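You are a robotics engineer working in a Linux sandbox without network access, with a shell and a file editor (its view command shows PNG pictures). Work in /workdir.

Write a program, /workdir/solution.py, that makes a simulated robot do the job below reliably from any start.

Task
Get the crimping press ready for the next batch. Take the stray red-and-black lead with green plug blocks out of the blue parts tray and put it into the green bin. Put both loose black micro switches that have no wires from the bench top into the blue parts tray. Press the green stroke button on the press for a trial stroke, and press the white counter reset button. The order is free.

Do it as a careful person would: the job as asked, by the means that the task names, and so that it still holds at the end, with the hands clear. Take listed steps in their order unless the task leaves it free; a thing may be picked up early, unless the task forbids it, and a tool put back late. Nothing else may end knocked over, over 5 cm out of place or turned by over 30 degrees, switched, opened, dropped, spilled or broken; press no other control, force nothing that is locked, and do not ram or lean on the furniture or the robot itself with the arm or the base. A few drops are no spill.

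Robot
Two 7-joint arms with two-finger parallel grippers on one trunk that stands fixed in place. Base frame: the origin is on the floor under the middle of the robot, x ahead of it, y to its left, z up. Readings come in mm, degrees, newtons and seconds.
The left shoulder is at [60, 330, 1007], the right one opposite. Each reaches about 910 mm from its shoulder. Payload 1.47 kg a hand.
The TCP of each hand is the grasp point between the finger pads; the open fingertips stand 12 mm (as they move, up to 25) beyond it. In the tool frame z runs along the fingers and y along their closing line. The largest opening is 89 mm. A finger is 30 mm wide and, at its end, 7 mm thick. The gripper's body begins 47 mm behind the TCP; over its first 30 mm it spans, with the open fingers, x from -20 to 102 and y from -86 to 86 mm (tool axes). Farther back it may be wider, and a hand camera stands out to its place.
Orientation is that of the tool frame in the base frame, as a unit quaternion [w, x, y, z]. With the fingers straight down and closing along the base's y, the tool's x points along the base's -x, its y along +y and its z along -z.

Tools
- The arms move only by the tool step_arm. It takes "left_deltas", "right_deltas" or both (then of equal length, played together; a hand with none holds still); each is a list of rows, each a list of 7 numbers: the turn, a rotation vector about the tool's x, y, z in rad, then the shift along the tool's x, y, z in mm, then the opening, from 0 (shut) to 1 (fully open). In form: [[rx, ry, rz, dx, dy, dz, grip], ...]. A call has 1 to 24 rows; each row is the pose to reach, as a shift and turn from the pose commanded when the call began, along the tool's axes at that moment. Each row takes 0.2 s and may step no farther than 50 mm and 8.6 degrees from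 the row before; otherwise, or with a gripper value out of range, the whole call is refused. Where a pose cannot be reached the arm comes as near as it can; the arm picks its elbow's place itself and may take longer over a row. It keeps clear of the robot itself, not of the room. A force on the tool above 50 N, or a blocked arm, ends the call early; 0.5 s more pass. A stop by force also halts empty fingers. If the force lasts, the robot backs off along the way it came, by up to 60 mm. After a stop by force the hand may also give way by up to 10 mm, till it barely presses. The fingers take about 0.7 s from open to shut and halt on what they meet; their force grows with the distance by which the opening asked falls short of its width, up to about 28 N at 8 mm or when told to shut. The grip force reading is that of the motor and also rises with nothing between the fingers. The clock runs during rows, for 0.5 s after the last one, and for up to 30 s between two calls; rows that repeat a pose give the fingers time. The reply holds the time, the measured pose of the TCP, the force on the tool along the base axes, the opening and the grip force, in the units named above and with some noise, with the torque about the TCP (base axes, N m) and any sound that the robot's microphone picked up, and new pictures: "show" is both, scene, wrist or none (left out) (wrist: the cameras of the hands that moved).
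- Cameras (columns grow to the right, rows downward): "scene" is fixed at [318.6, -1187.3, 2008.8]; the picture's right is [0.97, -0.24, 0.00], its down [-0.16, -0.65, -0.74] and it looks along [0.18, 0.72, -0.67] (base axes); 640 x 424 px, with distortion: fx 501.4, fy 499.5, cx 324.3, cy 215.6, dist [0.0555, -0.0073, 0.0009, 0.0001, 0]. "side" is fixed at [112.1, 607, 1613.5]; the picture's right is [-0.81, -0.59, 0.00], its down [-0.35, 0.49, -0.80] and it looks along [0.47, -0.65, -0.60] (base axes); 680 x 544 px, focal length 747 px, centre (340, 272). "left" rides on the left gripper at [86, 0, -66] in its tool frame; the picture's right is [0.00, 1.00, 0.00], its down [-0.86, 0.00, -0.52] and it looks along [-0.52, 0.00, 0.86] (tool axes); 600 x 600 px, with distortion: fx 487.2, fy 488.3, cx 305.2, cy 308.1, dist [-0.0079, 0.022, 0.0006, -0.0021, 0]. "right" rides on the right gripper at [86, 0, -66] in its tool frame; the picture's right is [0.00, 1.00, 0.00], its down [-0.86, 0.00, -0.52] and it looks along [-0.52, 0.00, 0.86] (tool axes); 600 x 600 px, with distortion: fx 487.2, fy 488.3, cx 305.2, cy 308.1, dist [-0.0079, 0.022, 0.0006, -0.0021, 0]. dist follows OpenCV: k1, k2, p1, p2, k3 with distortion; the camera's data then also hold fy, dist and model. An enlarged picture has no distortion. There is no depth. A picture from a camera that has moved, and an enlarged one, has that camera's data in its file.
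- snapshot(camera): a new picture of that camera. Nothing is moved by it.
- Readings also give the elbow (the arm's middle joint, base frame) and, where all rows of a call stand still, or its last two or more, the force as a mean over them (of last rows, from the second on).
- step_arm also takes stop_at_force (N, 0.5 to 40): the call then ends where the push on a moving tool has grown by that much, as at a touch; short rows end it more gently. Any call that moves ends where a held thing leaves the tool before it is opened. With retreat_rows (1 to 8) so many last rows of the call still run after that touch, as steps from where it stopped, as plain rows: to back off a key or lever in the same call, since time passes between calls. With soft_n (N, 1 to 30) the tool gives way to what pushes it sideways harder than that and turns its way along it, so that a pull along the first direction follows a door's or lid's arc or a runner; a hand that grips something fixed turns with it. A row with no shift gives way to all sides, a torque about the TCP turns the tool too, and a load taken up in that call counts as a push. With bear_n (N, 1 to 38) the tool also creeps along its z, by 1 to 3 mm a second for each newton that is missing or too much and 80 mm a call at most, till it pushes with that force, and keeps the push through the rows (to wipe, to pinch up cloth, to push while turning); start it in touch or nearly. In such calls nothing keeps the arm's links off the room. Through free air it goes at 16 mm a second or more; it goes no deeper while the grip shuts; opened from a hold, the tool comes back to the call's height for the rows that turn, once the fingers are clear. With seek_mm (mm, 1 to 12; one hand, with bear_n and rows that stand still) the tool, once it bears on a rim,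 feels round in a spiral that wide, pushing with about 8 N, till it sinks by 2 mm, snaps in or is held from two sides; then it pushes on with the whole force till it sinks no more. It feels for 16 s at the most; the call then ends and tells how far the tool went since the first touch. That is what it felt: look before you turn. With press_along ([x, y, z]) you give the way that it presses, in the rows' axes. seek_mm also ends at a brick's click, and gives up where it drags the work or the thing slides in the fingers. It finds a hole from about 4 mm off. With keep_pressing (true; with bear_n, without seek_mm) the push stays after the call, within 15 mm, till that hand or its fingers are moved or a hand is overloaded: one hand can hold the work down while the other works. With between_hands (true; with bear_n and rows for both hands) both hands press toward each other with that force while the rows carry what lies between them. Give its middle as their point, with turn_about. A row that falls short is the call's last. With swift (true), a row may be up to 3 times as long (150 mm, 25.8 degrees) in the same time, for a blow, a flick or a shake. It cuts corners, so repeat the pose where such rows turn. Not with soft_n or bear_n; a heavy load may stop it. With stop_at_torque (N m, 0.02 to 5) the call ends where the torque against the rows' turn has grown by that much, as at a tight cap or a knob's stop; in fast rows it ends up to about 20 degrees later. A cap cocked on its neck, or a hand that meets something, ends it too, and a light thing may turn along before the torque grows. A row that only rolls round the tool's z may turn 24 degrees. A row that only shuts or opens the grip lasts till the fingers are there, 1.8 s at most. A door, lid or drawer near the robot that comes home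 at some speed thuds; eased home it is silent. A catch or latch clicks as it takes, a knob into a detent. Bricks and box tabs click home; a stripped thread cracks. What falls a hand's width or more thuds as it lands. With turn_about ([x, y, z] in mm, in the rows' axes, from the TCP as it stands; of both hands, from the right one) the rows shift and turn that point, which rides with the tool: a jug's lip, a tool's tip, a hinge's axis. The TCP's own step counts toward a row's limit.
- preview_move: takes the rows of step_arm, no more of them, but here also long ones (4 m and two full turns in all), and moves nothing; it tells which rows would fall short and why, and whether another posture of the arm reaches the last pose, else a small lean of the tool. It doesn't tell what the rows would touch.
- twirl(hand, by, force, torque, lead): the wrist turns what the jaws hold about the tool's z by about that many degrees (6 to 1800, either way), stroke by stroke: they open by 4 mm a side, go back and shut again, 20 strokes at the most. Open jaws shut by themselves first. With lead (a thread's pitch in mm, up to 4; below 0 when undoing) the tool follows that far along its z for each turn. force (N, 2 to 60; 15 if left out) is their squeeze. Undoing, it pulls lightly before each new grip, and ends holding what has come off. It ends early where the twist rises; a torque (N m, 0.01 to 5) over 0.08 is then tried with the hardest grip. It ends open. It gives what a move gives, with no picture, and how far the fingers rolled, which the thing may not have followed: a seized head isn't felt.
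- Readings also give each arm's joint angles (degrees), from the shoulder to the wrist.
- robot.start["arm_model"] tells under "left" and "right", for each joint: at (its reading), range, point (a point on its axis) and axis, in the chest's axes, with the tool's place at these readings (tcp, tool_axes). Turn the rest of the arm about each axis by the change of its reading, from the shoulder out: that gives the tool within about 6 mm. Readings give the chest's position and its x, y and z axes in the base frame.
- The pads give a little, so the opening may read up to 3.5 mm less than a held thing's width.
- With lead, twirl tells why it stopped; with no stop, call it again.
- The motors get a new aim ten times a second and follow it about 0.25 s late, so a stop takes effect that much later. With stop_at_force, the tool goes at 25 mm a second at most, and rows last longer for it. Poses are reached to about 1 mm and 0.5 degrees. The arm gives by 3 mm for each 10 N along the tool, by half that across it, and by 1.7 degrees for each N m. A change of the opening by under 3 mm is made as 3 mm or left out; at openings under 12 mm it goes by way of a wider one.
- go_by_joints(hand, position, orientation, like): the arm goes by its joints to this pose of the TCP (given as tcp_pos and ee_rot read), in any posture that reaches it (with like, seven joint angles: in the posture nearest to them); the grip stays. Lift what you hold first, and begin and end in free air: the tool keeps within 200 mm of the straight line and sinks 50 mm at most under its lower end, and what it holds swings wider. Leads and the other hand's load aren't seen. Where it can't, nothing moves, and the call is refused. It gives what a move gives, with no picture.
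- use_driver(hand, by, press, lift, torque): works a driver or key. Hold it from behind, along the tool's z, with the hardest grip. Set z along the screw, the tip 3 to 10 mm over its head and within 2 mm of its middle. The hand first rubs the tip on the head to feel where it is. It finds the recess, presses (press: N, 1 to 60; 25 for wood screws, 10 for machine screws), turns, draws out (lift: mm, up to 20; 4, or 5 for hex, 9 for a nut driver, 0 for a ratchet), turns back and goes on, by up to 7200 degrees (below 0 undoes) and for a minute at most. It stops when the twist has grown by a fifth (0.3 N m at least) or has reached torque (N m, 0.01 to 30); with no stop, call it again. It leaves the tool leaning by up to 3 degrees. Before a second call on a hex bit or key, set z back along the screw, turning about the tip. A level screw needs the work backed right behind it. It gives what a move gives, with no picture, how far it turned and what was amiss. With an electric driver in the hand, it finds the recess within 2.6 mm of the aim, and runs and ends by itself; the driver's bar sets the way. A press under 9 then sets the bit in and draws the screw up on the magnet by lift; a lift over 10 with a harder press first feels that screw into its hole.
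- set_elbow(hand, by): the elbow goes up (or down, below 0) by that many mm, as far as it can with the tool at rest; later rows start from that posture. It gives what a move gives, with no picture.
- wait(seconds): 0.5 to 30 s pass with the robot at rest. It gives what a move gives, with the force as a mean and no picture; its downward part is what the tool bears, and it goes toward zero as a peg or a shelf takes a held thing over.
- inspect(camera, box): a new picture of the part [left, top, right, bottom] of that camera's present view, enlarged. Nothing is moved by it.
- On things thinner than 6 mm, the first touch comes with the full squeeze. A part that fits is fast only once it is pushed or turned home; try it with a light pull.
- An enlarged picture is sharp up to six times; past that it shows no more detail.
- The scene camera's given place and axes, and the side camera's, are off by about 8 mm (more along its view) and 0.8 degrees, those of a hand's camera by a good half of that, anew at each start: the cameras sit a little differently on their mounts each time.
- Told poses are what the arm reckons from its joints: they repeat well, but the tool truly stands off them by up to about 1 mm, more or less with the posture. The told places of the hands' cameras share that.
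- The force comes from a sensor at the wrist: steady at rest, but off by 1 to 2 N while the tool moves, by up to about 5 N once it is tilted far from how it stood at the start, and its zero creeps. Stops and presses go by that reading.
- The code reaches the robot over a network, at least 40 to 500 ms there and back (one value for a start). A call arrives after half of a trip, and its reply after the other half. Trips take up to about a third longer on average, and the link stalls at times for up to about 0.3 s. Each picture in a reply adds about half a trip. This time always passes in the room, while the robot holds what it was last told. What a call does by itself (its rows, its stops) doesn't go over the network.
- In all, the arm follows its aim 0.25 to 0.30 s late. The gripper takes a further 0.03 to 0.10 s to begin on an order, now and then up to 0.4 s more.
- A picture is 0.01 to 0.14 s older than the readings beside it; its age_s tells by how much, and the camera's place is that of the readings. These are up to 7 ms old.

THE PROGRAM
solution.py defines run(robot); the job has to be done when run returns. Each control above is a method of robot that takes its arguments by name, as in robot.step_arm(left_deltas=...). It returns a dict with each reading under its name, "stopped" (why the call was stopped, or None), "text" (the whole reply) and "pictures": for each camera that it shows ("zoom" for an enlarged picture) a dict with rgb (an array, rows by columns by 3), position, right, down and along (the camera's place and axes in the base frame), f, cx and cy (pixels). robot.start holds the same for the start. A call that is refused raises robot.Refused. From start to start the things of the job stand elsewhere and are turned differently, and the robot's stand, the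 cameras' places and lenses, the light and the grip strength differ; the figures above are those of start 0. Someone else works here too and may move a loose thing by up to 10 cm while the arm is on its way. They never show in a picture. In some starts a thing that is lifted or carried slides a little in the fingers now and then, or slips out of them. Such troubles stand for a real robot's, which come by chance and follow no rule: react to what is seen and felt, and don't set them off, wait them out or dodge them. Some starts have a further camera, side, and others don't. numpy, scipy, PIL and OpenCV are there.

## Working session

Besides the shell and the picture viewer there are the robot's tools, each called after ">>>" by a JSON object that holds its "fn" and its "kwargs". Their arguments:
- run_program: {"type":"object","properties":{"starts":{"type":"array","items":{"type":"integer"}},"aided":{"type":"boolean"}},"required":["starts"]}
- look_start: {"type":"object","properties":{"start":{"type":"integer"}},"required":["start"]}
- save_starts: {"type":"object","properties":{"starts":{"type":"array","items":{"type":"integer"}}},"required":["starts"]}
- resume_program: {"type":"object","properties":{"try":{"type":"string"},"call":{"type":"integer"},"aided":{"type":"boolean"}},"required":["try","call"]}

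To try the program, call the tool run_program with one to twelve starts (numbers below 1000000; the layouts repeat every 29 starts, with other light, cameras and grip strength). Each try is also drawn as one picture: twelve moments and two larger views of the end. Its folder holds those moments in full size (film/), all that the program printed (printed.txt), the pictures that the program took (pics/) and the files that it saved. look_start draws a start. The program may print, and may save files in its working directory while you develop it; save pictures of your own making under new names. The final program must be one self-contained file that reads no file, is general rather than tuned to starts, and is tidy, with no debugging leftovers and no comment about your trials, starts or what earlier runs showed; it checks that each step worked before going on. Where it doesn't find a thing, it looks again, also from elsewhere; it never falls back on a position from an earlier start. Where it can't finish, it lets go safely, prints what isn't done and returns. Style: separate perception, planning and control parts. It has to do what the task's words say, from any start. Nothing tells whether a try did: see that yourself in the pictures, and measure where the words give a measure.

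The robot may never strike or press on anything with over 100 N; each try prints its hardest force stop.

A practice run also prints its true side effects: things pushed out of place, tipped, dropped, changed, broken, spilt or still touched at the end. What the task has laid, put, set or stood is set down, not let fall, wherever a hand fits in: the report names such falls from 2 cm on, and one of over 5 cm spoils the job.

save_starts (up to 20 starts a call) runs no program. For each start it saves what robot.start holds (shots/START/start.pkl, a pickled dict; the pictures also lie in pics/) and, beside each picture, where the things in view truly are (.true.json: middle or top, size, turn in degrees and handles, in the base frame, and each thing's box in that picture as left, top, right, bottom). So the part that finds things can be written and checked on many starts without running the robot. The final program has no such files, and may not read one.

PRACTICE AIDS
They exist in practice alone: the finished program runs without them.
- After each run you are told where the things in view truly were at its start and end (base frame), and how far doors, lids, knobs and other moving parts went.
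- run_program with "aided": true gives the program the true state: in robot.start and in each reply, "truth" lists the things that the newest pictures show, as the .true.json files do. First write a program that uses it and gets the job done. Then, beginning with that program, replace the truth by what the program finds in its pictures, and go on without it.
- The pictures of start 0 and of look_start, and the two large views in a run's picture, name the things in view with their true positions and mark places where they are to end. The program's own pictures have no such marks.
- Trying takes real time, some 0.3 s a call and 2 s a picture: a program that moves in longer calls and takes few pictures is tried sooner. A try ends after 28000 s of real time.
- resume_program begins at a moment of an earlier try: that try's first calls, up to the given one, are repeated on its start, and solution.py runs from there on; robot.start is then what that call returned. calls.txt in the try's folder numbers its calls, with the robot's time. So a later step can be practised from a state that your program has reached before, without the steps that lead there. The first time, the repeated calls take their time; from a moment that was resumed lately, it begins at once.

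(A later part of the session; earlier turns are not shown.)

```bash
cd /workdir; mkdir -p dev; cat > dev/truth.py <<'E'
import json,glob,pickle,os
def truth(s):
    d={}
    for f in sorted(glob.glob(f'/workdir/shots/{s}/pics/*.true.json')):
        for t in json.load(open(f))['things']:
            key=(t['name'],tuple(t['centre']))
            d[key]=t
    return list(d.values())
def start(s):
    return pickle.load(open(f'/workdir/shots/{s}/start.pkl','rb'))
if __name__=='__main__':
    for s in sorted(int(x) for x in os.listdir('/workdir/shots')):
        st=start(s)
        print('---',s,list(st['pictures']),st['left_tcp_pos'],st['right_tcp_pos'],st['chest position'])
        for t in sorted(truth(s),key=lambda t:t['name']):
            if t['name'] in('terminal reel','press ram'):continue
            print('   ',t['name'],t['centre'],t.get('size',''),t.get('yaw',''),t.get('tilt',''),t.get('axis',''),t.get('now',''))
E
python3 dev/truth.py
```

```text
--- 0 ['scene', 'right', 'left', 'side'] [366.1, 136.6, 1238.2] [291.8, -132.1, 1300.1] [0.1, -0.1, 1007.0]
    counter reset button [610.0, 248.0, 1128.0]    [1.0, 0.0, 0.0] -0.0
    ferrite of the front lead [728.0, -62.0, 822.0] [29.0, 16.0, 14.0] -76.0 3  
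    parts bin [544.0, -489.0, 812.0] [150.0, 235.0, 125.0] -53.0 0  
    parts tray [754.0, -39.0, 790.0] [365.0, 262.0, 80.0] -78.0 0  
    press power switch [606.0, 299.0, 1128.0]    [1.0, 0.0, 0.0] 90.0
    spare micro switch [479.0, -303.0, 753.0] [27.0, 20.0, 7.0] -162.0 0  
    spare micro switch [677.0, -305.0, 753.0] [27.0, 20.0, 7.0] -12.0 0  
    stroke button [610.0, 198.0, 1128.0]    [1.0, 0.0, 0.0] -0.0
--- 1 ['scene', 'right', 'left', 'side'] [339.3, 194.8, 1261.9] [370.6, -124.9, 1237.2] [0.1, 0.1, 1007.0]
    counter reset button [610.0, 298.0, 1128.0]    [1.0, 0.0, 0.0] -0.0
    ferrite of the front lead [723.0, -20.0, 822.0] [29.0, 16.0, 14.0] -70.0 1  
    parts bin [528.0, -431.0, 812.0] [150.0, 235.0, 125.0] -10.0 0  
    parts tray [754.0, 11.0, 790.0] [365.0, 262.0, 80.0] -79.0 0  
    press power switch [606.0, 349.0, 1128.0]    [1.0, 0.0, 0.0] 90.0
    spare micro switch [528.0, -50.0, 753.0] [27.0, 20.0, 7.0] 50.0 0  
    spare micro switch [529.0, -223.0, 753.0] [27.0, 20.0, 7.0] -105.0 0  
    stroke button [610.0, 248.0, 1128.0]    [1.0, 0.0, 0.0] -0.0
--- 2 ['scene', 'right', 'left', 'side'] [309.1, 82.6, 1275.6] [357.6, -159.8, 1238.2] [-0.0, 0.1, 1007.1]
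    counter reset button [610.0, 198.0, 1128.0]    [1.0, 0.0, 0.0] -0.0
    ferrite of the front lead [724.0, -115.0, 822.0] [29.0, 16.0, 14.0] -72.0 2  
    parts bin [463.0, -450.0, 812.0] [150.0, 235.0, 125.0] -179.0 0  
    parts tray [755.0, -89.0, 790.0] [365.0, 262.0, 80.0] -78.0 0  
    press power switch [606.0, 249.0, 1128.0]    [1.0, 0.0, 0.0] 90.0
    spare micro switch [487.0, -184.0, 753.0] [27.0, 20.0, 7.0] 56.0 0  
    spare micro switch [689.0, -408.0, 753.0] [27.0, 20.0, 7.0] -33.0 0  
    stroke button [610.0, 148.0, 1128.0]    [1.0, 0.0, 0.0] -0.0
--- 3 ['scene', 'right', 'left', 'side'] [375.7, 109.9, 1238.0] [352.4, -170.3, 1238.0] [0.0, 0.1, 1007.0]
    counter reset button [610.0, 298.0, 1128.0]    [1.0, 0.0, 0.0] -0.0
    ferrite of the front lead [724.0, -19.0, 822.0] [29.0, 16.0, 14.0] -69.0 2  
    parts bin [513.0, -557.0, 812.0] [150.0, 235.0, 125.0] -162.0 0  
    parts tray [754.0, 11.0, 790.0] [365.0, 262.0, 80.0] -78.0 0  
    press power switch [606.0, 349.0, 1128.0]    [1.0, 0.0, 0.0] 90.0
    spare micro switch [602.0, -340.0, 753.0] [27.0, 20.0, 7.0] -93.0 0  
    spare micro switch [552.0, -335.0, 753.0] [27.0, 20.0, 7.0] 147.0 0  
    stroke button [610.0, 248.0, 1128.0]    [1.0, 0.0, 0.0] -0.0
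--- 4 ['scene', 'right', 'left', 'side'] [285.3, 146.1, 1318.3] [342.9, -189.4, 1237.8] [-0.0, 0.2, 1007.0]
    counter reset button [560.0, 248.0, 1128.0]    [1.0, 0.0, 0.0] -0.0
    ferrite of the front lead [689.0, -61.0, 822.0] [29.0, 16.0, 14.0] -73.0 4  
    parts bin [516.0, -402.0, 812.0] [150.0, 235.0, 125.0] 7.0 0  
    parts tray [704.0, -38.0, 790.0] [365.0, 262.0, 80.0] -79.0 0  
    press power switch [556.0, 299.0, 1128.0]    [1.0, 0.0, 0.0] 90.0
    spare micro switch [405.0, -194.0, 753.0] [27.0, 20.0, 7.0] 20.0 0  
    spare micro switch [398.0, -269.0, 753.0] [27.0, 20.0, 7.0] -153.0 0  
    stroke button [560.0, 198.0, 1128.0]    [1.0, 0.0, 0.0] -0.0
--- 5 ['scene', 'right', 'left', 'side'] [295.7, 256.6, 1264.9] [320.1, -16.3, 1269.4] [-0.1, 0.1, 1007.0]
    counter reset button [610.0, 448.0, 1128.0]    [1.0, 0.0, 0.0] -0.0
    ferrite of the front lead [724.0, 130.0, 822.0] [29.0, 16.0, 14.0] -70.0 1  
    parts bin [536.0, -391.0, 812.0] [150.0, 235.0, 125.0] -29.0 0  
    parts tray [754.0, 161.0, 790.0] [365.0, 262.0, 80.0] -79.0 0  
    press power switch [606.0, 499.0, 1128.0]    [1.0, 0.0, 0.0] 90.0
    spare micro switch [450.0, 175.0, 753.0] [27.0, 20.0, 7.0] 90.0 0  
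    spare micro switch [537.0, -194.0, 753.0] [27.0, 20.0, 7.0] 135.0 0  
    stroke button [610.0, 398.0, 1128.0]    [1.0, 0.0, 0.0] -0.0
--- 6 ['scene', 'right', 'left', 'side'] [372.1, 121.8, 1238.0] [262.7, -182.5, 1302.7] [-0.1, 0.1, 1007.1]
    counter reset button [560.0, 198.0, 1128.0]    [1.0, 0.0, 0.0] -0.0
    ferrite of the front lead [674.0, -115.0, 822.0] [29.0, 16.0, 14.0] -74.0 2  
    parts bin [484.0, -512.0, 812.0] [150.0, 235.0, 125.0] 77.0 0  
    parts tray [705.0, -89.0, 790.0] [365.0, 262.0, 80.0] -78.0 0  
    press power switch [556.0, 249.0, 1128.0]    [1.0, 0.0, 0.0] 90.0
    spare micro switch [388.0, -218.0, 753.0] [27.0, 20.0, 7.0] 46.0 0  
    spare micro switch [370.0, -266.0, 753.0] [27.0, 20.0, 7.0] 48.0 0  
    stroke button [560.0, 148.0, 1128.0]    [1.0, 0.0, 0.0] -0.0
--- 7 ['scene', 'right', 'left', 'side'] [378.3, 101.9, 1238.0] [329.4, -212.7, 1238.1] [0.2, -0.1, 1007.0]
    counter reset button [610.0, 198.0, 1128.0]    [1.0, 0.0, 0.0] -0.0
    ferrite of the front lead [717.0, -121.0, 822.0] [29.0, 16.0, 14.0] -68.0 1  
    parts bin [515.0, -506.0, 812.0] [150.0, 235.0, 125.0] 78.0 0  
    parts tray [753.0, -89.0, 790.0] [365.0, 262.0, 80.0] -79.0 0  
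    press power switch [606.0, 249.0, 1128.0]    [1.0, 0.0, 0.0] 90.0
    spare micro switch [501.0, -146.0, 755.0] [27.0, 20.0, 7.0] -152.0 7  
    spare micro switch [430.0, -361.0, 753.0] [27.0, 20.0, 7.0] -45.0 0  
    stroke button [610.0, 148.0, 1128.0]    [1.0, 0.0, 0.0] -0.0
--- 8 ['scene', 'right', 'left', 'side'] [335.0, 203.2, 1273.3] [299.8, -112.7, 1286.3] [0.1, 0.0, 1007.1]
    counter reset button [560.0, 298.0, 1128.0]    [1.0, 0.0, 0.0] -0.0
    ferrite of the front lead [669.0, -19.0, 822.0] [29.0, 16.0, 14.0] -73.0 1  
    parts bin [452.0, -551.0, 812.0] [150.0, 235.0, 125.0] -59.0 0  
    parts tray [705.0, 11.0, 790.0] [365.0, 262.0, 80.0] -78.0 0  
    press power switch [556.0, 349.0, 1128.0]    [1.0, 0.0, 0.0] 90.0
    spare micro switch [425.0, -103.0, 753.0] [27.0, 20.0, 7.0] -26.0 0  
    spare micro switch [431.0, 3.0, 760.0] [27.0, 20.0, 7.0] -114.0 90  
    stroke button [560.0, 248.0, 1128.0]    [1.0, 0.0, 0.0] -0.0
--- 9 ['scene', 'right', 'left', 'side'] [306.2, 94.7, 1300.7] [362.3, -147.9, 1258.9] [-0.1, -0.1, 1006.9]
    counter reset button [560.0, 248.0, 1128.0]    [1.0, 0.0, 0.0] -0.0
    ferrite of the front lead [668.0, -70.0, 822.0] [29.0, 16.0, 14.0] -66.0 1  
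    parts bin [446.0, -437.0, 812.0] [150.0, 235.0, 125.0] -90.0 0  
    parts tray [704.0, -39.0, 790.0] [365.0, 262.0, 80.0] -78.0 0  
    press power switch [556.0, 299.0, 1128.0]    [1.0, 0.0, 0.0] 90.0
    spare micro switch [370.0, -163.0, 753.0] [27.0, 20.0, 7.0] -79.0 0  
    spare micro switch [409.0, -302.0, 753.0] [27.0, 20.0, 7.0] 103.0 0  
    stroke button [560.0, 198.0, 1128.0]    [1.0, 0.0, 0.0] -0.0
--- 10 ['scene', 'right', 'left', 'side'] [378.2, 100.1, 1238.0] [281.7, -152.7, 1309.4] [0.1, 0.1, 1006.9]
    ferrite of the front lead [722.0, -69.0, 822.0] [29.0, 16.0, 14.0] -71.0 1  
    parts bin [509.0, -517.0, 812.0] [150.0, 235.0, 125.0] 64.0 0  
    parts tray [755.0, -39.0, 790.0] [365.0, 262.0, 80.0] -78.0 0  
    press power switch [606.0, 299.0, 1128.0]    [1.0, 0.0, 0.0] 90.0
    spare micro switch [596.0, -310.0, 753.0] [27.0, 20.0, 7.0] 24.0 0  
    spare micro switch [446.0, -205.0, 753.0] [27.0, 20.0, 7.0] 134.0 0  
    stroke button [610.0, 198.0, 1128.0]    [1.0, 0.0, 0.0] -0.0
--- 11 ['scene', 'right', 'left', 'side'] [300.8, 110.2, 1273.0] [343.1, -188.5, 1237.7] [0.2, 0.1, 1007.1]
    counter reset button [610.0, 248.0, 1128.0]    [1.0, 0.0, 0.0] -0.0
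    ferrite of the front lead [719.0, -70.0, 822.0] [29.0, 16.0, 14.0] -72.0 2  
    parts bin [523.0, -570.0, 812.0] [150.0, 235.0, 125.0] 174.0 0  
    parts tray [755.0, -39.0, 790.0] [365.0, 262.0, 80.0] -78.0 0  
    press power switch [606.0, 299.0, 1128.0]    [1.0, 0.0, 0.0] 90.0
    spare micro switch [433.0, -286.0, 753.0] [27.0, 20.0, 7.0] -99.0 0  
    spare micro switch [668.0, -277.0, 753.0] [27.0, 20.0, 7.0] -92.0 0  
    stroke button [610.0, 198.0, 1128.0]    [1.0, 0.0, 0.0] -0.0
--- 12 ['scene', 'right', 'left', 'side'] [359.1, 156.5, 1238.0] [341.3, -192.6, 1237.4] [0.0, 0.0, 1007.0]
    counter reset button [560.0, 248.0, 1128.0]    [1.0, 0.0, 0.0] -0.0
    ferrite of the front lead [688.0, -56.0, 822.0] [29.0, 16.0, 14.0] -83.0 3  
    parts bin [529.0, -599.0, 812.0] [150.0, 235.0, 125.0] -170.0 0  
    parts tray [704.0, -39.0, 790.0] [365.0, 262.0, 80.0] -79.0 0  
    press power switch [556.0, 299.0, 1128.0]    [1.0, 0.0, 0.0] 90.0
    spare micro switch [478.0, -200.0, 753.0] [27.0, 20.0, 7.0] -82.0 0  
    spare micro switch [620.0, -387.0, 753.0] [27.0, 20.0, 7.0] -51.0 0  
    stroke button [560.0, 198.0, 1128.0]    [1.0, 0.0, 0.0] -0.0
--- 13 ['scene', 'right', 'left', 'side'] [388.3, 55.5, 1238.3] [340.4, -193.7, 1238.5] [-0.1, -0.1, 1006.9]
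    counter reset button [660.0, 198.0, 1128.0]    [1.0, 0.0, 0.0] -0.0
    ferrite of the front lead [769.0, -120.0, 822.0] [29.0, 16.0, 14.0] -70.0 1  
    parts bin [604.0, -660.0, 812.0] [150.0, 235.0, 125.0] 8.0 0  
    parts tray [803.0, -91.0, 790.0] [365.0, 262.0, 80.0] -78.0 0  
    press power switch [656.0, 249.0, 1128.0]    [1.0, 0.0, 0.0] 90.0
    spare micro switch [548.0, -469.0, 753.0] [27.0, 20.0, 7.0] 167.0 0  
    spare micro switch [556.0, -396.0, 753.0] [27.0, 20.0, 7.0] 65.0 0  
    stroke button [660.0, 148.0, 1128.0]    [1.0, 0.0, 0.0] -0.0
--- 14 ['scene', 'right', 'left', 'side'] [355.7, 163.5, 1238.0] [294.6, -126.2, 1306.3] [-0.1, 0.1, 1006.9]
    counter reset button [610.0, 248.0, 1128.0]    [1.0, 0.0, 0.0] -0.0
    ferrite of the front lead [724.0, -69.0, 822.0] [29.0, 16.0, 14.0] -71.0 2  
    parts bin [527.0, -433.0, 812.0] [150.0, 235.0, 125.0] -31.0 0  
    parts tray [755.0, -39.0, 790.0] [365.0, 262.0, 80.0] -78.0 0  
    press power switch [606.0, 299.0, 1128.0]    [1.0, 0.0, 0.0] 90.0
    spare micro switch [545.0, -259.0, 753.0] [27.0, 20.0, 7.0] 16.0 0  
    spare micro switch [424.0, -93.0, 753.0] [27.0, 20.0, 7.0] 26.0 0  
    stroke button [610.0, 198.0, 1128.0]    [1.0, 0.0, 0.0] -0.0
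--- 15 ['scene', 'right', 'left', 'side'] [289.4, 139.0, 1283.6] [281.6, -152.5, 1313.4] [-0.2, -0.1, 1007.1]
    counter reset button [660.0, 248.0, 1128.0]    [1.0, 0.0, 0.0] -0.0
    ferrite of the front lead [771.0, -69.0, 822.0] [29.0, 16.0, 14.0] -71.0 1  
    parts bin [567.0, -381.0, 812.0] [150.0, 235.0, 125.0] 90.0 0  
    parts tray [805.0, -39.0, 790.0] [365.0, 262.0, 80.0] -79.0 0  
    press power switch [656.0, 299.0, 1128.0]    [1.0, 0.0, 0.0] 90.0
    spare micro switch [532.0, -201.0, 753.0] [27.0, 20.0, 7.0] -10.0 0  
    spare micro switch [516.0, -246.0, 753.0] [27.0, 20.0, 7.0] 57.0 0  
    stroke button [660.0, 198.0, 1128.0]    [1.0, 0.0, 0.0] -0.0
--- 16 ['scene', 'right', 'left', 'side'] [312.4, 236.6, 1287.0] [315.8, -52.4, 1260.2] [0.3, -0.1, 1007.0]
    ferrite of the front lead [720.0, 130.0, 822.0] [29.0, 16.0, 14.0] -73.0 1  
    parts bin [525.0, -363.0, 812.0] [150.0, 235.0, 125.0] -172.0 0  
    parts tray [755.0, 161.0, 790.0] [365.0, 262.0, 80.0] -78.0 0  
    press power switch [606.0, 499.0, 1128.0]    [1.0, 0.0, 0.0] 90.0
    spare micro switch [484.0, -204.0, 753.0] [27.0, 20.0, 7.0] 65.0 0  
    spare micro switch [429.0, -31.0, 753.0] [27.0, 20.0, 7.0] -97.0 0  
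    stroke button [610.0, 398.0, 1128.0]    [1.0, 0.0, 0.0] -0.0
--- 17 ['scene', 'right', 'left', 'side'] [359.3, 156.1, 1237.9] [338.4, -196.8, 1280.4] [-0.1, -0.0, 1007.0]
    counter reset button [660.0, 248.0, 1128.0]    [1.0, 0.0, 0.0] -0.0
    ferrite of the front lead [778.0, -64.0, 822.0] [29.0, 16.0, 14.0] -76.0 3  
    parts bin [573.0, -563.0, 812.0] [150.0, 235.0, 125.0] -169.0 0  
    parts tray [804.0, -39.0, 790.0] [365.0, 262.0, 80.0] -79.0 0  
    press power switch [656.0, 299.0, 1128.0]    [1.0, 0.0, 0.0] 90.0
    spare micro switch [624.0, -276.0, 753.0] [27.0, 20.0, 7.0] -106.0 0  
    spare micro switch [705.0, -294.0, 753.0] [27.0, 20.0, 7.0] 31.0 0  
    stroke button [660.0, 198.0, 1128.0]    [1.0, 0.0, 0.0] -0.0
--- 18 ['scene', 'right', 'left', 'side'] [299.9, 112.6, 1297.6] [301.5, -107.4, 1293.4] [-0.0, -0.0, 1007.0]
    counter reset button [610.0, 298.0, 1128.0]    [1.0, 0.0, 0.0] -0.0
    ferrite of the front lead [719.0, -20.0, 822.0] [29.0, 16.0, 14.0] -66.0 0  
    parts bin [566.0, -452.0, 812.0] [150.0, 235.0, 125.0] -177.0 0  
    parts tray [753.0, 11.0, 790.0] [365.0, 262.0, 80.0] -79.0 0  
    press power switch [606.0, 349.0, 1128.0]    [1.0, 0.0, 0.0] 90.0
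    spare micro switch [423.0, -254.0, 753.0] [27.0, 20.0, 7.0] -16.0 0  
    spare micro switch [635.0, -267.0, 753.0] [27.0, 20.0, 7.0] 77.0 0  
    stroke button [610.0, 248.0, 1128.0]    [1.0, 0.0, 0.0] -0.0
--- 19 ['scene', 'right', 'left', 'side'] [355.8, 163.6, 1238.1] [358.8, -157.4, 1238.4] [-0.0, 0.0, 1007.0]
    counter reset button [610.0, 248.0, 1128.0]    [1.0, 0.0, 0.0] -0.0
    ferrite of the front lead [725.0, -65.0, 822.0] [29.0, 16.0, 14.0] -74.0 2  
    parts bin [537.0, -531.0, 812.0] [150.0, 235.0, 125.0] -70.0 0  
    parts tray [755.0, -39.0, 790.0] [365.0, 262.0, 80.0] -78.0 0  
    press power switch [606.0, 299.0, 1128.0]    [1.0, 0.0, 0.0] 90.0
    spare micro switch [452.0, -188.0, 753.0] [27.0, 20.0, 7.0] 99.0 0  
    spare micro switch [432.0, -119.0, 753.0] [27.0, 20.0, 7.0] 157.0 0  
    stroke button [610.0, 198.0, 1128.0]    [1.0, 0.0, 0.0] -0.0
--- 20 ['scene', 'right', 'left', 'side'] [307.7, 91.5, 1264.3] [348.1, -179.3, 1237.9] [-0.0, 0.3, 1007.1]
    counter reset button [610.0, 248.0, 1128.0]    [1.0, 0.0, 0.0] -0.0
    ferrite of the front lead [723.0, -68.0, 822.0] [29.0, 16.0, 14.0] -71.0 3  
    parts bin [504.0, -624.0, 812.0] [150.0, 235.0, 125.0] -91.0 0  
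    parts tray [755.0, -40.0, 790.0] [365.0, 262.0, 80.0] -78.0 0  
    press power switch [606.0, 299.0, 1128.0]    [1.0, 0.0, 0.0] 90.0
    spare micro switch [430.0, -66.0, 753.0] [27.0, 20.0, 7.0] 85.0 180  
    spare micro switch [612.0, -318.0, 753.0] [27.0, 20.0, 7.0] 8.0 0  
    stroke button [610.0, 198.0, 1128.0]    [1.0, 0.0, 0.0] -0.0
--- 21 ['scene', 'right', 'left', 'side'] [355.8, 163.2, 1237.9] [375.7, -109.9, 1238.1] [-0.0, 0.1, 1007.0]
    counter reset button [610.0, 298.0, 1128.0]    [1.0, 0.0, 0.0] -0.0
    ferrite of the front lead [720.0, -20.0, 822.0] [29.0, 16.0, 14.0] -71.0 1  
    parts bin [536.0, -588.0, 812.0] [150.0, 235.0, 125.0] -126.0 0  
    parts tray [755.0, 11.0, 790.0] [365.0, 262.0, 80.0] -78.0 0  
    press power switch [606.0, 349.0, 1128.0]    [1.0, 0.0, 0.0] 90.0
    spare micro switch [675.0, -261.0, 753.0] [27.0, 20.0, 7.0] 100.0 0  
    spare micro switch [425.0, -76.0, 753.0] [27.0, 20.0, 7.0] -15.0 0  
    stroke button [610.0, 248.0, 1128.0]    [1.0, 0.0, 0.0] -0.0
--- 22 ['scene', 'right', 'left', 'side'] [361.9, 149.4, 1238.8] [373.4, -118.4, 1238.5] [0.1, 0.0, 1007.0]
    counter reset button [610.0, 298.0, 1128.0]    [1.0, 0.0, 0.0] -0.0
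    ferrite of the front lead [725.0, -25.0, 822.0] [29.0, 16.0, 14.0] -71.0 1  
    parts bin [545.0, -435.0, 812.0] [150.0, 235.0, 125.0] -112.0 0  
    parts tray [755.0, 11.0, 790.0] [365.0, 262.0, 80.0] -78.0 0  
    press power switch [606.0, 349.0, 1128.0]    [1.0, 0.0, 0.0] 90.0
    spare micro switch [492.0, -53.0, 753.0] [27.0, 20.0, 7.0] -27.0 1  
    spare micro switch [428.0, -205.0, 753.0] [27.0, 20.0, 7.0] 66.0 0  
    stroke button [610.0, 248.0, 1128.0]    [1.0, 0.0, 0.0] -0.0
--- 23 ['scene', 'right', 'left', 'side'] [357.5, 159.6, 1238.6] [276.2, -162.2, 1291.7] [-0.1, 0.0, 1006.9]
    counter reset button [560.0, 248.0, 1128.0]    [1.0, 0.0, 0.0] -0.0
    ferrite of the front lead [670.0, -69.0, 822.0] [29.0, 16.0, 14.0] -70.0 1  
    parts bin [494.0, -599.0, 812.0] [150.0, 235.0, 125.0] -102.0 0  
    parts tray [704.0, -39.0, 790.0] [365.0, 262.0, 80.0] -78.0 0  
    press power switch [556.0, 299.0, 1128.0]    [1.0, 0.0, 0.0] 90.0
    spare micro switch [379.0, -319.0, 753.0] [27.0, 20.0, 7.0] 173.0 0  
    spare micro switch [427.0, -158.0, 753.0] [27.0, 20.0, 7.0] -100.0 0  
    stroke button [560.0, 198.0, 1128.0]    [1.0, 0.0, 0.0] -0.0
--- 24 ['scene', 'right', 'left', 'side'] [339.7, 194.6, 1274.6] [370.8, -124.1, 1238.2] [-0.0, -0.1, 1006.9]
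    counter reset button [610.0, 348.0, 1128.0]    [1.0, 0.0, 0.0] -0.0
    ferrite of the front lead [724.0, 31.0, 822.0] [29.0, 16.0, 14.0] -69.0 0  
    parts bin [479.0, -336.0, 812.0] [150.0, 235.0, 125.0] -164.0 0  
    parts tray [755.0, 61.0, 790.0] [365.0, 262.0, 80.0] -78.0 0  
    press power switch [606.0, 399.0, 1128.0]    [1.0, 0.0, 0.0] 90.0
    spare micro switch [440.0, -163.0, 753.0] [27.0, 20.0, 7.0] -62.0 0  
    spare micro switch [617.0, -296.0, 753.0] [27.0, 20.0, 7.0] -131.0 0  
    stroke button [610.0, 298.0, 1128.0]    [1.0, 0.0, 0.0] -0.0
--- 25 ['scene', 'right', 'left', 'side'] [365.5, 140.5, 1238.0] [278.9, -157.5, 1308.2] [-0.1, 0.0, 1006.8]
    counter reset button [610.0, 248.0, 1128.0]    [1.0, 0.0, 0.0] -0.0
    ferrite of the front lead [736.0, -70.0, 822.0] [29.0, 16.0, 14.0] -68.0 3  
    parts bin [541.0, -556.0, 812.0] [150.0, 235.0, 125.0] 78.0 0  
    parts tray [754.0, -39.0, 790.0] [365.0, 262.0, 80.0] -79.0 0  
    press power switch [606.0, 299.0, 1128.0]    [1.0, 0.0, 0.0] 90.0
    spare micro switch [459.0, -165.0, 753.0] [27.0, 20.0, 7.0] -141.0 0  
    spare micro switch [656.0, -307.0, 753.0] [27.0, 20.0, 7.0] -65.0 0  
    stroke button [610.0, 198.0, 1128.0]    [1.0, 0.0, 0.0] -0.0
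--- 26 ['scene', 'right', 'left', 'side'] [364.9, 141.8, 1237.8] [278.6, -158.6, 1285.1] [0.0, -0.2, 1007.1]
    ferrite of the front lead [774.0, -117.0, 822.0] [29.0, 16.0, 14.0] -72.0 1  
    parts bin [534.0, -540.0, 812.0] [150.0, 235.0, 125.0] -178.0 0  
    parts tray [805.0, -89.0, 790.0] [365.0, 262.0, 80.0] -78.0 0  
    press power switch [656.0, 249.0, 1128.0]    [1.0, 0.0, 0.0] 90.0
    spare micro switch [512.0, -357.0, 753.0] [27.0, 20.0, 7.0] 71.0 0  
    spare micro switch [485.0, -254.0, 753.0] [27.0, 20.0, 7.0] -148.0 0  
    stroke button [660.0, 148.0, 1128.0]    [1.0, 0.0, 0.0] -0.0
--- 27 ['scene', 'right', 'left', 'side'] [369.9, 127.3, 1237.8] [282.3, -151.0, 1279.3] [0.0, 0.1, 1007.0]
    counter reset button [610.0, 248.0, 1128.0]    [1.0, 0.0, 0.0] -0.0
    ferrite of the front lead [732.0, -60.0, 822.0] [29.0, 16.0, 14.0] -78.0 4  
    parts bin [539.0, -555.0, 812.0] [150.0, 235.0, 125.0] 179.0 0  
    parts tray [755.0, -39.0, 790.0] [365.0, 262.0, 80.0] -78.0 0  
    press power switch [606.0, 299.0, 1128.0]    [1.0, 0.0, 0.0] 90.0
    spare micro switch [442.0, -85.0, 753.0] [27.0, 20.0, 7.0] 54.0 0  
    spare micro switch [452.0, -331.0, 753.0] [27.0, 20.0, 7.0] -83.0 0  
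    stroke button [610.0, 198.0, 1128.0]    [1.0, 0.0, 0.0] -0.0
--- 28 ['scene', 'right', 'left', 'side'] [372.2, 120.5, 1238.2] [302.4, -106.0, 1285.7] [0.0, 0.1, 1007.1]
    counter reset button [610.0, 248.0, 1128.0]    [1.0, 0.0, 0.0] -0.0
    ferrite of the front lead [720.0, -69.0, 822.0] [29.0, 16.0, 14.0] -72.0 1  
    parts bin [516.0, -427.0, 812.0] [150.0, 235.0, 125.0] 27.0 0  
    parts tray [754.0, -39.0, 790.0] [365.0, 262.0, 80.0] -78.0 0  
    press power switch [606.0, 299.0, 1128.0]    [1.0, 0.0, 0.0] 90.0
    spare micro switch [424.0, -247.0, 753.0] [27.0, 20.0, 7.0] -11.0 0  
    spare micro switch [481.0, -205.0, 753.0] [27.0, 20.0, 7.0] -137.0 0  
    stroke button [610.0, 198.0, 1128.0]    [1.0, 0.0, 0.0] -0.0
--- 29 ['scene', 'right', 'left', 'side'] [303.8, 101.2, 1283.9] [361.0, -152.4, 1237.6] [0.0, -0.0, 1007.1]
    counter reset button [610.0, 248.0, 1128.0]    [1.0, 0.0, 0.0] -0.0
    ferrite of the front lead [740.0, -55.0, 822.0] [29.0, 16.0, 14.0] -79.0 2  
    parts bin [544.0, -489.0, 812.0] [150.0, 235.0, 125.0] -53.0 0  
    parts tray [755.0, -39.0, 790.0] [365.0, 262.0, 80.0] -78.0 0  
    press power switch [606.0, 299.0, 1128.0]    [1.0, 0.0, 0.0] 90.0
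    spare micro switch [479.0, -303.0, 753.0] [27.0, 20.0, 7.0] -162.0 0  
    spare micro switch [677.0, -305.0, 753.0] [27.0, 20.0, 7.0] -12.0 0  
    stroke button [610.0, 198.0, 1128.0]    [1.0, 0.0, 0.0] -0.0
--- 30 ['scene', 'right', 'left', 'side'] [296.8, 120.2, 1305.3] [293.0, -129.3, 1300.7] [-0.0, 0.1, 1007.1]
    counter reset button [610.0, 298.0, 1128.0]    [1.0, 0.0, 0.0] -0.0
    ferrite of the front lead [722.0, -20.0, 822.0] [29.0, 16.0, 14.0] -66.0 1  
    parts bin [528.0, -431.0, 812.0] [150.0, 235.0, 125.0] -10.0 0  
    parts tray [754.0, 11.0, 790.0] [365.0, 262.0, 80.0] -78.0 0  
    press power switch [606.0, 349.0, 1128.0]    [1.0, 0.0, 0.0] 90.0
    spare micro switch [528.0, -50.0, 753.0] [27.0, 20.0, 7.0] 50.0 0  
    spare micro switch [529.0, -223.0, 753.0] [27.0, 20.0, 7.0] -105.0 0  
    stroke button [610.0, 248.0, 1128.0]    [1.0, 0.0, 0.0] -0.0
--- 31 ['scene', 'right', 'left', 'side'] [309.3, 84.0, 1273.3] [326.8, -216.0, 1238.5] [-0.1, -0.1, 1007.0]
    counter reset button [610.0, 198.0, 1128.0]    [1.0, 0.0, 0.0] -0.0
    ferrite of the front lead [718.0, -121.0, 822.0] [29.0, 16.0, 14.0] -73.0 1  
    parts bin [463.0, -450.0, 812.0] [150.0, 235.0, 125.0] -179.0 0  
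    parts tray [755.0, -89.0, 790.0] [365.0, 262.0, 80.0] -78.0 0  
    press power switch [606.0, 249.0, 1128.0]    [1.0, 0.0, 0.0] 90.0
    spare micro switch [487.0, -184.0, 753.0] [27.0, 20.0, 7.0] 56.0 0  
    spare micro switch [689.0, -408.0, 753.0] [27.0, 20.0, 7.0] -33.0 0  
    stroke button [610.0, 148.0, 1128.0]    [1.0, 0.0, 0.0] -0.0
--- 32 ['scene', 'right', 'left', 'side'] [304.9, 98.3, 1278.4] [344.8, -185.9, 1238.2] [0.1, 0.1, 1007.1]
    counter reset button [610.0, 298.0, 1128.0]    [1.0, 0.0, 0.0] -0.0
    ferrite of the front lead [720.0, -19.0, 822.0] [29.0, 16.0, 14.0] -71.0 1  
    parts bin [513.0, -557.0, 812.0] [150.0, 235.0, 125.0] -162.0 0  
    parts tray [754.0, 11.0, 790.0] [365.0, 262.0, 80.0] -79.0 0  
    press power switch [606.0, 349.0, 1128.0]    [1.0, 0.0, 0.0] 90.0
    spare micro switch [602.0, -340.0, 753.0] [27.0, 20.0, 7.0] -93.0 0  
    spare micro switch [552.0, -335.0, 753.0] [27.0, 20.0, 7.0] 147.0 0  
    stroke button [610.0, 248.0, 1128.0]    [1.0, 0.0, 0.0] -0.0
--- 33 ['scene', 'right', 'left', 'side'] [352.6, 170.8, 1264.7] [369.0, -131.0, 1237.7] [0.2, 0.0, 1006.9]
    counter reset button [560.0, 248.0, 1128.0]    [1.0, 0.0, 0.0] -0.0
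    ferrite of the front lead [681.0, -69.0, 822.0] [29.0, 16.0, 14.0] -70.0 3  
    parts bin [516.0, -402.0, 812.0] [150.0, 235.0, 125.0] 7.0 0  
    parts tray [701.0, -41.0, 790.0] [365.0, 262.0, 80.0] -78.0 0  
    press power switch [556.0, 299.0, 1128.0]    [1.0, 0.0, 0.0] 90.0
    spare micro switch [405.0, -194.0, 753.0] [27.0, 20.0, 7.0] 20.0 0  
    spare micro switch [398.0, -269.0, 753.0] [27.0, 20.0, 7.0] -153.0 0  
    stroke button [560.0, 198.0, 1128.0]    [1.0, 0.0, 0.0] -0.0
--- 34 ['scene', 'right', 'left', 'side'] [313.7, 234.5, 1274.6] [320.0, -3.1, 1237.9] [-0.2, -0.2, 1006.9]
    counter reset button [610.0, 448.0, 1128.0]    [1.0, 0.0, 0.0] -0.0
    ferrite of the front lead [719.0, 130.0, 822.0] [29.0, 16.0, 14.0] -66.0 1  
    parts bin [536.0, -391.0, 812.0] [150.0, 235.0, 125.0] -29.0 0  
    parts tray [754.0, 161.0, 790.0] [365.0, 262.0, 80.0] -78.0 0  
    press power switch [606.0, 499.0, 1128.0]    [1.0, 0.0, 0.0] 90.0
    spare micro switch [450.0, 175.0, 753.0] [27.0, 20.0, 7.0] 90.0 0  
    spare micro switch [537.0, -194.0, 753.0] [27.0, 20.0, 7.0] 135.0 0  
    stroke button [610.0, 398.0, 1128.0]    [1.0, 0.0, 0.0] -0.0
--- 35 ['scene', 'right', 'left', 'side'] [309.5, 81.8, 1238.1] [283.5, -149.5, 1308.2] [0.1, 0.1, 1007.0]
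    counter reset button [560.0, 198.0, 1128.0]    [1.0, 0.0, 0.0] -0.0
    ferrite of the front lead [680.0, -118.0, 822.0] [29.0, 16.0, 14.0] -70.0 2  
    parts bin [484.0, -512.0, 812.0] [150.0, 235.0, 125.0] 77.0 0  
    parts tray [704.0, -89.0, 790.0] [365.0, 262.0, 80.0] -79.0 0  
    press power switch [556.0, 249.0, 1128.0]    [1.0, 0.0, 0.0] 90.0
    spare micro switch [388.0, -218.0, 753.0] [27.0, 20.0, 7.0] 46.0 0  
    spare micro switch [370.0, -266.0, 753.0] [27.0, 20.0, 7.0] 48.0 0  
    stroke button [560.0, 148.0, 1128.0]    [1.0, 0.0, 0.0] -0.0
--- 36 ['scene', 'right', 'left', 'side'] [312.3, 75.2, 1265.7] [269.7, -172.8, 1329.3] [-0.1, -0.0, 1007.0]
    counter reset button [610.0, 198.0, 1128.0]    [1.0, 0.0, 0.0] -0.0
    ferrite of the front lead [727.0, -111.0, 822.0] [29.0, 16.0, 14.0] -76.0 3  
    parts bin [515.0, -506.0, 812.0] [150.0, 235.0, 125.0] 78.0 0  
    parts tray [755.0, -89.0, 790.0] [365.0, 262.0, 80.0] -79.0 0  
    press power switch [606.0, 249.0, 1128.0]    [1.0, 0.0, 0.0] 90.0
    spare micro switch [501.0, -146.0, 755.0] [27.0, 20.0, 7.0] -152.0 7  
    spare micro switch [430.0, -361.0, 753.0] [27.0, 20.0, 7.0] -45.0 0  
    stroke button [610.0, 148.0, 1128.0]    [1.0, 0.0, 0.0] -0.0
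--- 37 ['scene', 'right', 'left', 'side'] [335.9, 201.3, 1268.2] [364.4, -142.9, 1237.8] [-0.0, -0.1, 1006.9]
    counter reset button [560.0, 298.0, 1128.0]    [1.0, 0.0, 0.0] -0.0
    ferrite of the front lead [672.0, -21.0, 822.0] [29.0, 16.0, 14.0] -73.0 0  
    parts bin [452.0, -551.0, 812.0] [150.0, 235.0, 125.0] -59.0 0  
    parts tray [705.0, 11.0, 790.0] [365.0, 262.0, 80.0] -78.0 0  
    press power switch [556.0, 349.0, 1128.0]    [1.0, 0.0, 0.0] 90.0
    spare micro switch [425.0, -103.0, 753.0] [27.0, 20.0, 7.0] -26.0 0  
    spare micro switch [431.0, 4.0, 760.0] [27.0, 20.0, 7.0] -123.0 90  
    stroke button [560.0, 248.0, 1128.0]    [1.0, 0.0, 0.0] -0.0
--- 38 ['scene', 'right', 'left', 'side'] [361.0, 151.2, 1238.2] [361.2, -152.0, 1238.0] [0.0, -0.1, 1007.0]
    counter reset button [560.0, 248.0, 1128.0]    [1.0, 0.0, 0.0] -0.0
    ferrite of the front lead [681.0, -69.0, 822.0] [29.0, 16.0, 14.0] -72.0 2  
    parts bin [446.0, -437.0, 812.0] [150.0, 235.0, 125.0] -90.0 0  
    parts tray [705.0, -39.0, 790.0] [365.0, 262.0, 80.0] -78.0 0  
    press power switch [556.0, 299.0, 1128.0]    [1.0, 0.0, 0.0] 90.0
    spare micro switch [370.0, -163.0, 753.0] [27.0, 20.0, 7.0] -79.0 0  
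    spare micro switch [409.0, -302.0, 753.0] [27.0, 20.0, 7.0] 103.0 0  
    stroke button [560.0, 198.0, 1128.0]    [1.0, 0.0, 0.0] -0.0
--- 39 ['scene', 'right', 'left', 'side'] [299.7, 113.7, 1301.1] [296.5, -120.5, 1273.9] [-0.0, 0.0, 1007.1]
    counter reset button [610.0, 248.0, 1128.0]    [1.0, 0.0, 0.0] -0.0
    ferrite of the front lead [721.0, -69.0, 822.0] [29.0, 16.0, 14.0] -70.0 1  
    parts bin [509.0, -517.0, 812.0] [150.0, 235.0, 125.0] 64.0 0  
    parts tray [755.0, -39.0, 790.0] [365.0, 262.0, 80.0] -78.0 0  
    press power switch [606.0, 299.0, 1128.0]    [1.0, 0.0, 0.0] 90.0
    spare micro switch [596.0, -310.0, 753.0] [27.0, 20.0, 7.0] 24.0 0  
    spare micro switch [446.0, -205.0, 753.0] [27.0, 20.0, 7.0] 134.0 0  
    stroke button [610.0, 198.0, 1128.0]    [1.0, 0.0, 0.0] -0.0
```

```bash
cd /workdir; cat > dev/mont.py <<'E'
import sys,cv2,numpy as np
def mont(imgs,cols,path,labels=None,size=None):
    if size is None: size=(max(i.shape[1] for i in imgs),max(i.shape[0] for i in imgs))
    rows=(len(imgs)+cols-1)//cols
    out=np.zeros((rows*size[1],cols*size[0],3),np.uint8)
    for k,im in enumerate(imgs):
        if im.ndim==2: im=np.dstack([im]*3)
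        s=min(size[0]/im.shape[1],size[1]/im.shape[0])
        if s!=1: im=cv2.resize(im,None,fx=s,fy=s,interpolation=cv2.INTER_AREA if s<1 else cv2.INTER_CUBIC)
        im=np.ascontiguousarray(im[:size[1],:size[0]]).copy()
        if labels: cv2.putText(im,str(labels[k]),(4,18),0,0.6,(255,255,0),2)
        r,c=divmod(k,cols)
        out[r*size[1]:r*size[1]+im.shape[0],c*size[0]:c*size[0]+im.shape[1]]=im
    cv2.imwrite(path,out[...,::-1])
E
mkdir -p view; cd dev; python3 -c "
from truth import *; from mont import *
ss=[1,2,4,5,7,8,13,16,20]
mont([start(s)['pictures']['right']['rgb'] for s in ss],3,'../view/m_right.png',ss)
mont([start(s)['pictures']['scene']['rgb'] for s in ss],3,'../view/m_scene.png',ss)
for s in range(40):
    p=start(s)['pictures']
    print(s,p['scene']['position'],p['side']['position'],p['right']['f'],p['right']['dist'],p['right']['rgb'].shape)
"
```

```text
0 [  318.6 -1187.3  2008.8] [ 112.1  607.  1613.5] 487.2 [-0.0079  0.022   0.0006 -0.0021  0.    ] (600, 600, 3)
1 [  266.2 -1094.4  2023.3] [ 922.6 -805.4 1782.7] 487.2 [-0.0079  0.022   0.0006 -0.0021  0.    ] (600, 600, 3)
2 [  398.4 -1138.9  2026. ] [  -8.2  690.6 1972.2] 487.2 [-0.0079  0.022   0.0006 -0.0021  0.    ] (600, 600, 3)
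3 [  36.3  741.2 1322.6] [  -71.3 -1042.1  1321.4] 487.2 [-0.0079  0.022   0.0006 -0.0021  0.    ] (600, 600, 3)
4 [  325.2 -1197.3  1897.3] [  848.3 -1634.1  1925.7] 487.2 [-0.0079  0.022   0.0006 -0.0021  0.    ] (600, 600, 3)
5 [ 238.   163.6 2027.5] [ 199.6  873.7 1387.1] 487.2 [-0.0079  0.022   0.0006 -0.0021  0.    ] (600, 600, 3)
6 [  311.4 -1154.1  2026. ] [ 1049.9 -1001.1  2026.1] 487.2 [-0.0079  0.022   0.0006 -0.0021  0.    ] (600, 600, 3)
7 [ 413.6 -993.7 1677.7] [1115.9  220.3 1818. ] 487.2 [-0.0079  0.022   0.0006 -0.0021  0.    ] (600, 600, 3)
8 [  50.3  753.2 1301.8] [  189.6 -1189.2  1301.1] 487.2 [-0.0079  0.022   0.0006 -0.0021  0.    ] (600, 600, 3)
9 [ 169.   682.2 1568.1] [ 489.6 -833.6 1771.3] 487.2 [-0.0079  0.022   0.0006 -0.0021  0.    ] (600, 600, 3)
10 [   36.5 -1158.   1930.9] [  880.4 -1240.8  1930.9] 487.2 [-0.0079  0.022   0.0006 -0.0021  0.    ] (600, 600, 3)
11 [   78.7 -1126.1  1367.6] [  859.1 -1169.4  1440.4] 487.2 [-0.0079  0.022   0.0006 -0.0021  0.    ] (600, 600, 3)
12 [  27.   735.6 1280.5] [  655.1 -1642.   1348.3] 487.2 [-0.0079  0.022   0.0006 -0.0021  0.    ] (600, 600, 3)
13 [   75.2 -1044.3  1636.7] [ 436.8 -350.  2159.8] 487.2 [-0.0079  0.022   0.0006 -0.0021  0.    ] (600, 600, 3)
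14 [ 198.  -898.8 2165. ] [ 164.5 -970.8 1549.5] 487.2 [-0.0079  0.022   0.0006 -0.0021  0.    ] (600, 600, 3)
15 [ 202.4  563.4 1682. ] [ 172.2 -724.7 1696.3] 487.2 [-0.0079  0.022   0.0006 -0.0021  0.    ] (600, 600, 3)
16 [ 416.8 -954.5 1461.3] [  698.2 -1030.8  1984.3] 487.2 [-0.0079  0.022   0.0006 -0.0021  0.    ] (600, 600, 3)
17 [  572.1 -1132.5  1636.4] [ 324.4  665.5 1635.6] 487.2 [-0.0079  0.022   0.0006 -0.0021  0.    ] (600, 600, 3)
18 [  416.2 -1196.4  1945.8] [ 328.3  640.  1723.6] 487.2 [-0.0079  0.022   0.0006 -0.0021  0.    ] (600, 600, 3)
19 [  246.7 -1331.6  1815.2] [  57.  -833.7 2206.1] 487.2 [-0.0079  0.022   0.0006 -0.0021  0.    ] (600, 600, 3)
20 [ 213.3  748.1 1412.8] [  124.6 -1147.7  1389.6] 487.2 [-0.0079  0.022   0.0006 -0.0021  0.    ] (600, 600, 3)
21 [  382.4 -1224.5  1428.8] [  871.8 -1577.6  1378.9] 487.2 [-0.0079  0.022   0.0006 -0.0021  0.    ] (600, 600, 3)
22 [ 346.5 -943.7 1645.8] [  768.1 -1569.3  2071.2] 487.2 [-0.0079  0.022   0.0006 -0.0021  0.    ] (600, 600, 3)
23 [  119.8 -1302.7  1898.6] [ 120.3  578.2 1693.1] 487.2 [-0.0079  0.022   0.0006 -0.0021  0.    ] (600, 600, 3)
24 [  97.4  700.6 1548.5] [ 688.1 -939.6 1548.8] 487.2 [-0.0079  0.022   0.0006 -0.0021  0.    ] (600, 600, 3)
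25 [  315.9 -1049.8  1642.7] [  713.2 -1520.7  2290.9] 487.2 [-0.0079  0.022   0.0006 -0.0021  0.    ] (600, 600, 3)
26 [  91.8 -607.7 1889.5] [  498.1 -1069.1  2164.4] 487.2 [-0.0079  0.022   0.0006 -0.0021  0.    ] (600, 600, 3)
27 [  231.6 -1366.4  1807.8] [ 253.9 -295.1 2086.1] 487.2 [-0.0079  0.022   0.0006 -0.0021  0.    ] (600, 600, 3)
28 [  282.3 -1088.7  2029.5] [ 149.4  558.6 1684.2] 487.2 [-0.0079  0.022   0.0006 -0.0021  0.    ] (600, 600, 3)
29 [  459.1 -1267.2  1945.1] [-105.8 -721.6 2170.1] 487.2 [-0.0079  0.022   0.0006 -0.0021  0.    ] (600, 600, 3)
30 [ 127.3 -844.2 2175.3] [ 268.8  -91.6 2062. ] 487.2 [-0.0079  0.022   0.0006 -0.0021  0.    ] (600, 600, 3)
31 [ 709.4 -970.7 2177.6] [  284.9 -1410.9  2301.6] 487.2 [-0.0079  0.022   0.0006 -0.0021  0.    ] (600, 600, 3)
32 [  685.3 -1441.   1791.9] [ 136.8  663.3 1616.1] 487.2 [-0.0079  0.022   0.0006 -0.0021  0.    ] (600, 600, 3)
33 [  255.9 -1621.6  1975.2] [ 363.  -988.  1588.4] 487.2 [-0.0079  0.022   0.0006 -0.0021  0.    ] (600, 600, 3)
34 [ 291.4  813.6 1583.9] [ 287.4 -175.8 2054.9] 487.2 [-0.0079  0.022   0.0006 -0.0021  0.    ] (600, 600, 3)
35 [  86.8 -966.  1591.8] [  358.6 -1704.   1976.9] 487.2 [-0.0079  0.022   0.0006 -0.0021  0.    ] (600, 600, 3)
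36 [ 187.1 -671.  1890.6] [ 667.7 -991.2 2172.4] 487.2 [-0.0079  0.022   0.0006 -0.0021  0.    ] (600, 600, 3)
37 [  629.6 -1431.2  1766.5] [   76.1 -1147.1  1289.3] 487.2 [-0.0079  0.022   0.0006 -0.0021  0.    ] (600, 600, 3)
38 [ 216.1  652.6 1638.4] [  453.5 -1032.5  2065.1] 487.2 [-0.0079  0.022   0.0006 -0.0021  0.    ] (600, 600, 3)
39 [ 305.8 -866.5 1827.8] [ 252.9  483.  1826.8] 487.2 [-0.0079  0.022   0.0006 -0.0021  0.    ] (600, 600, 3)
```

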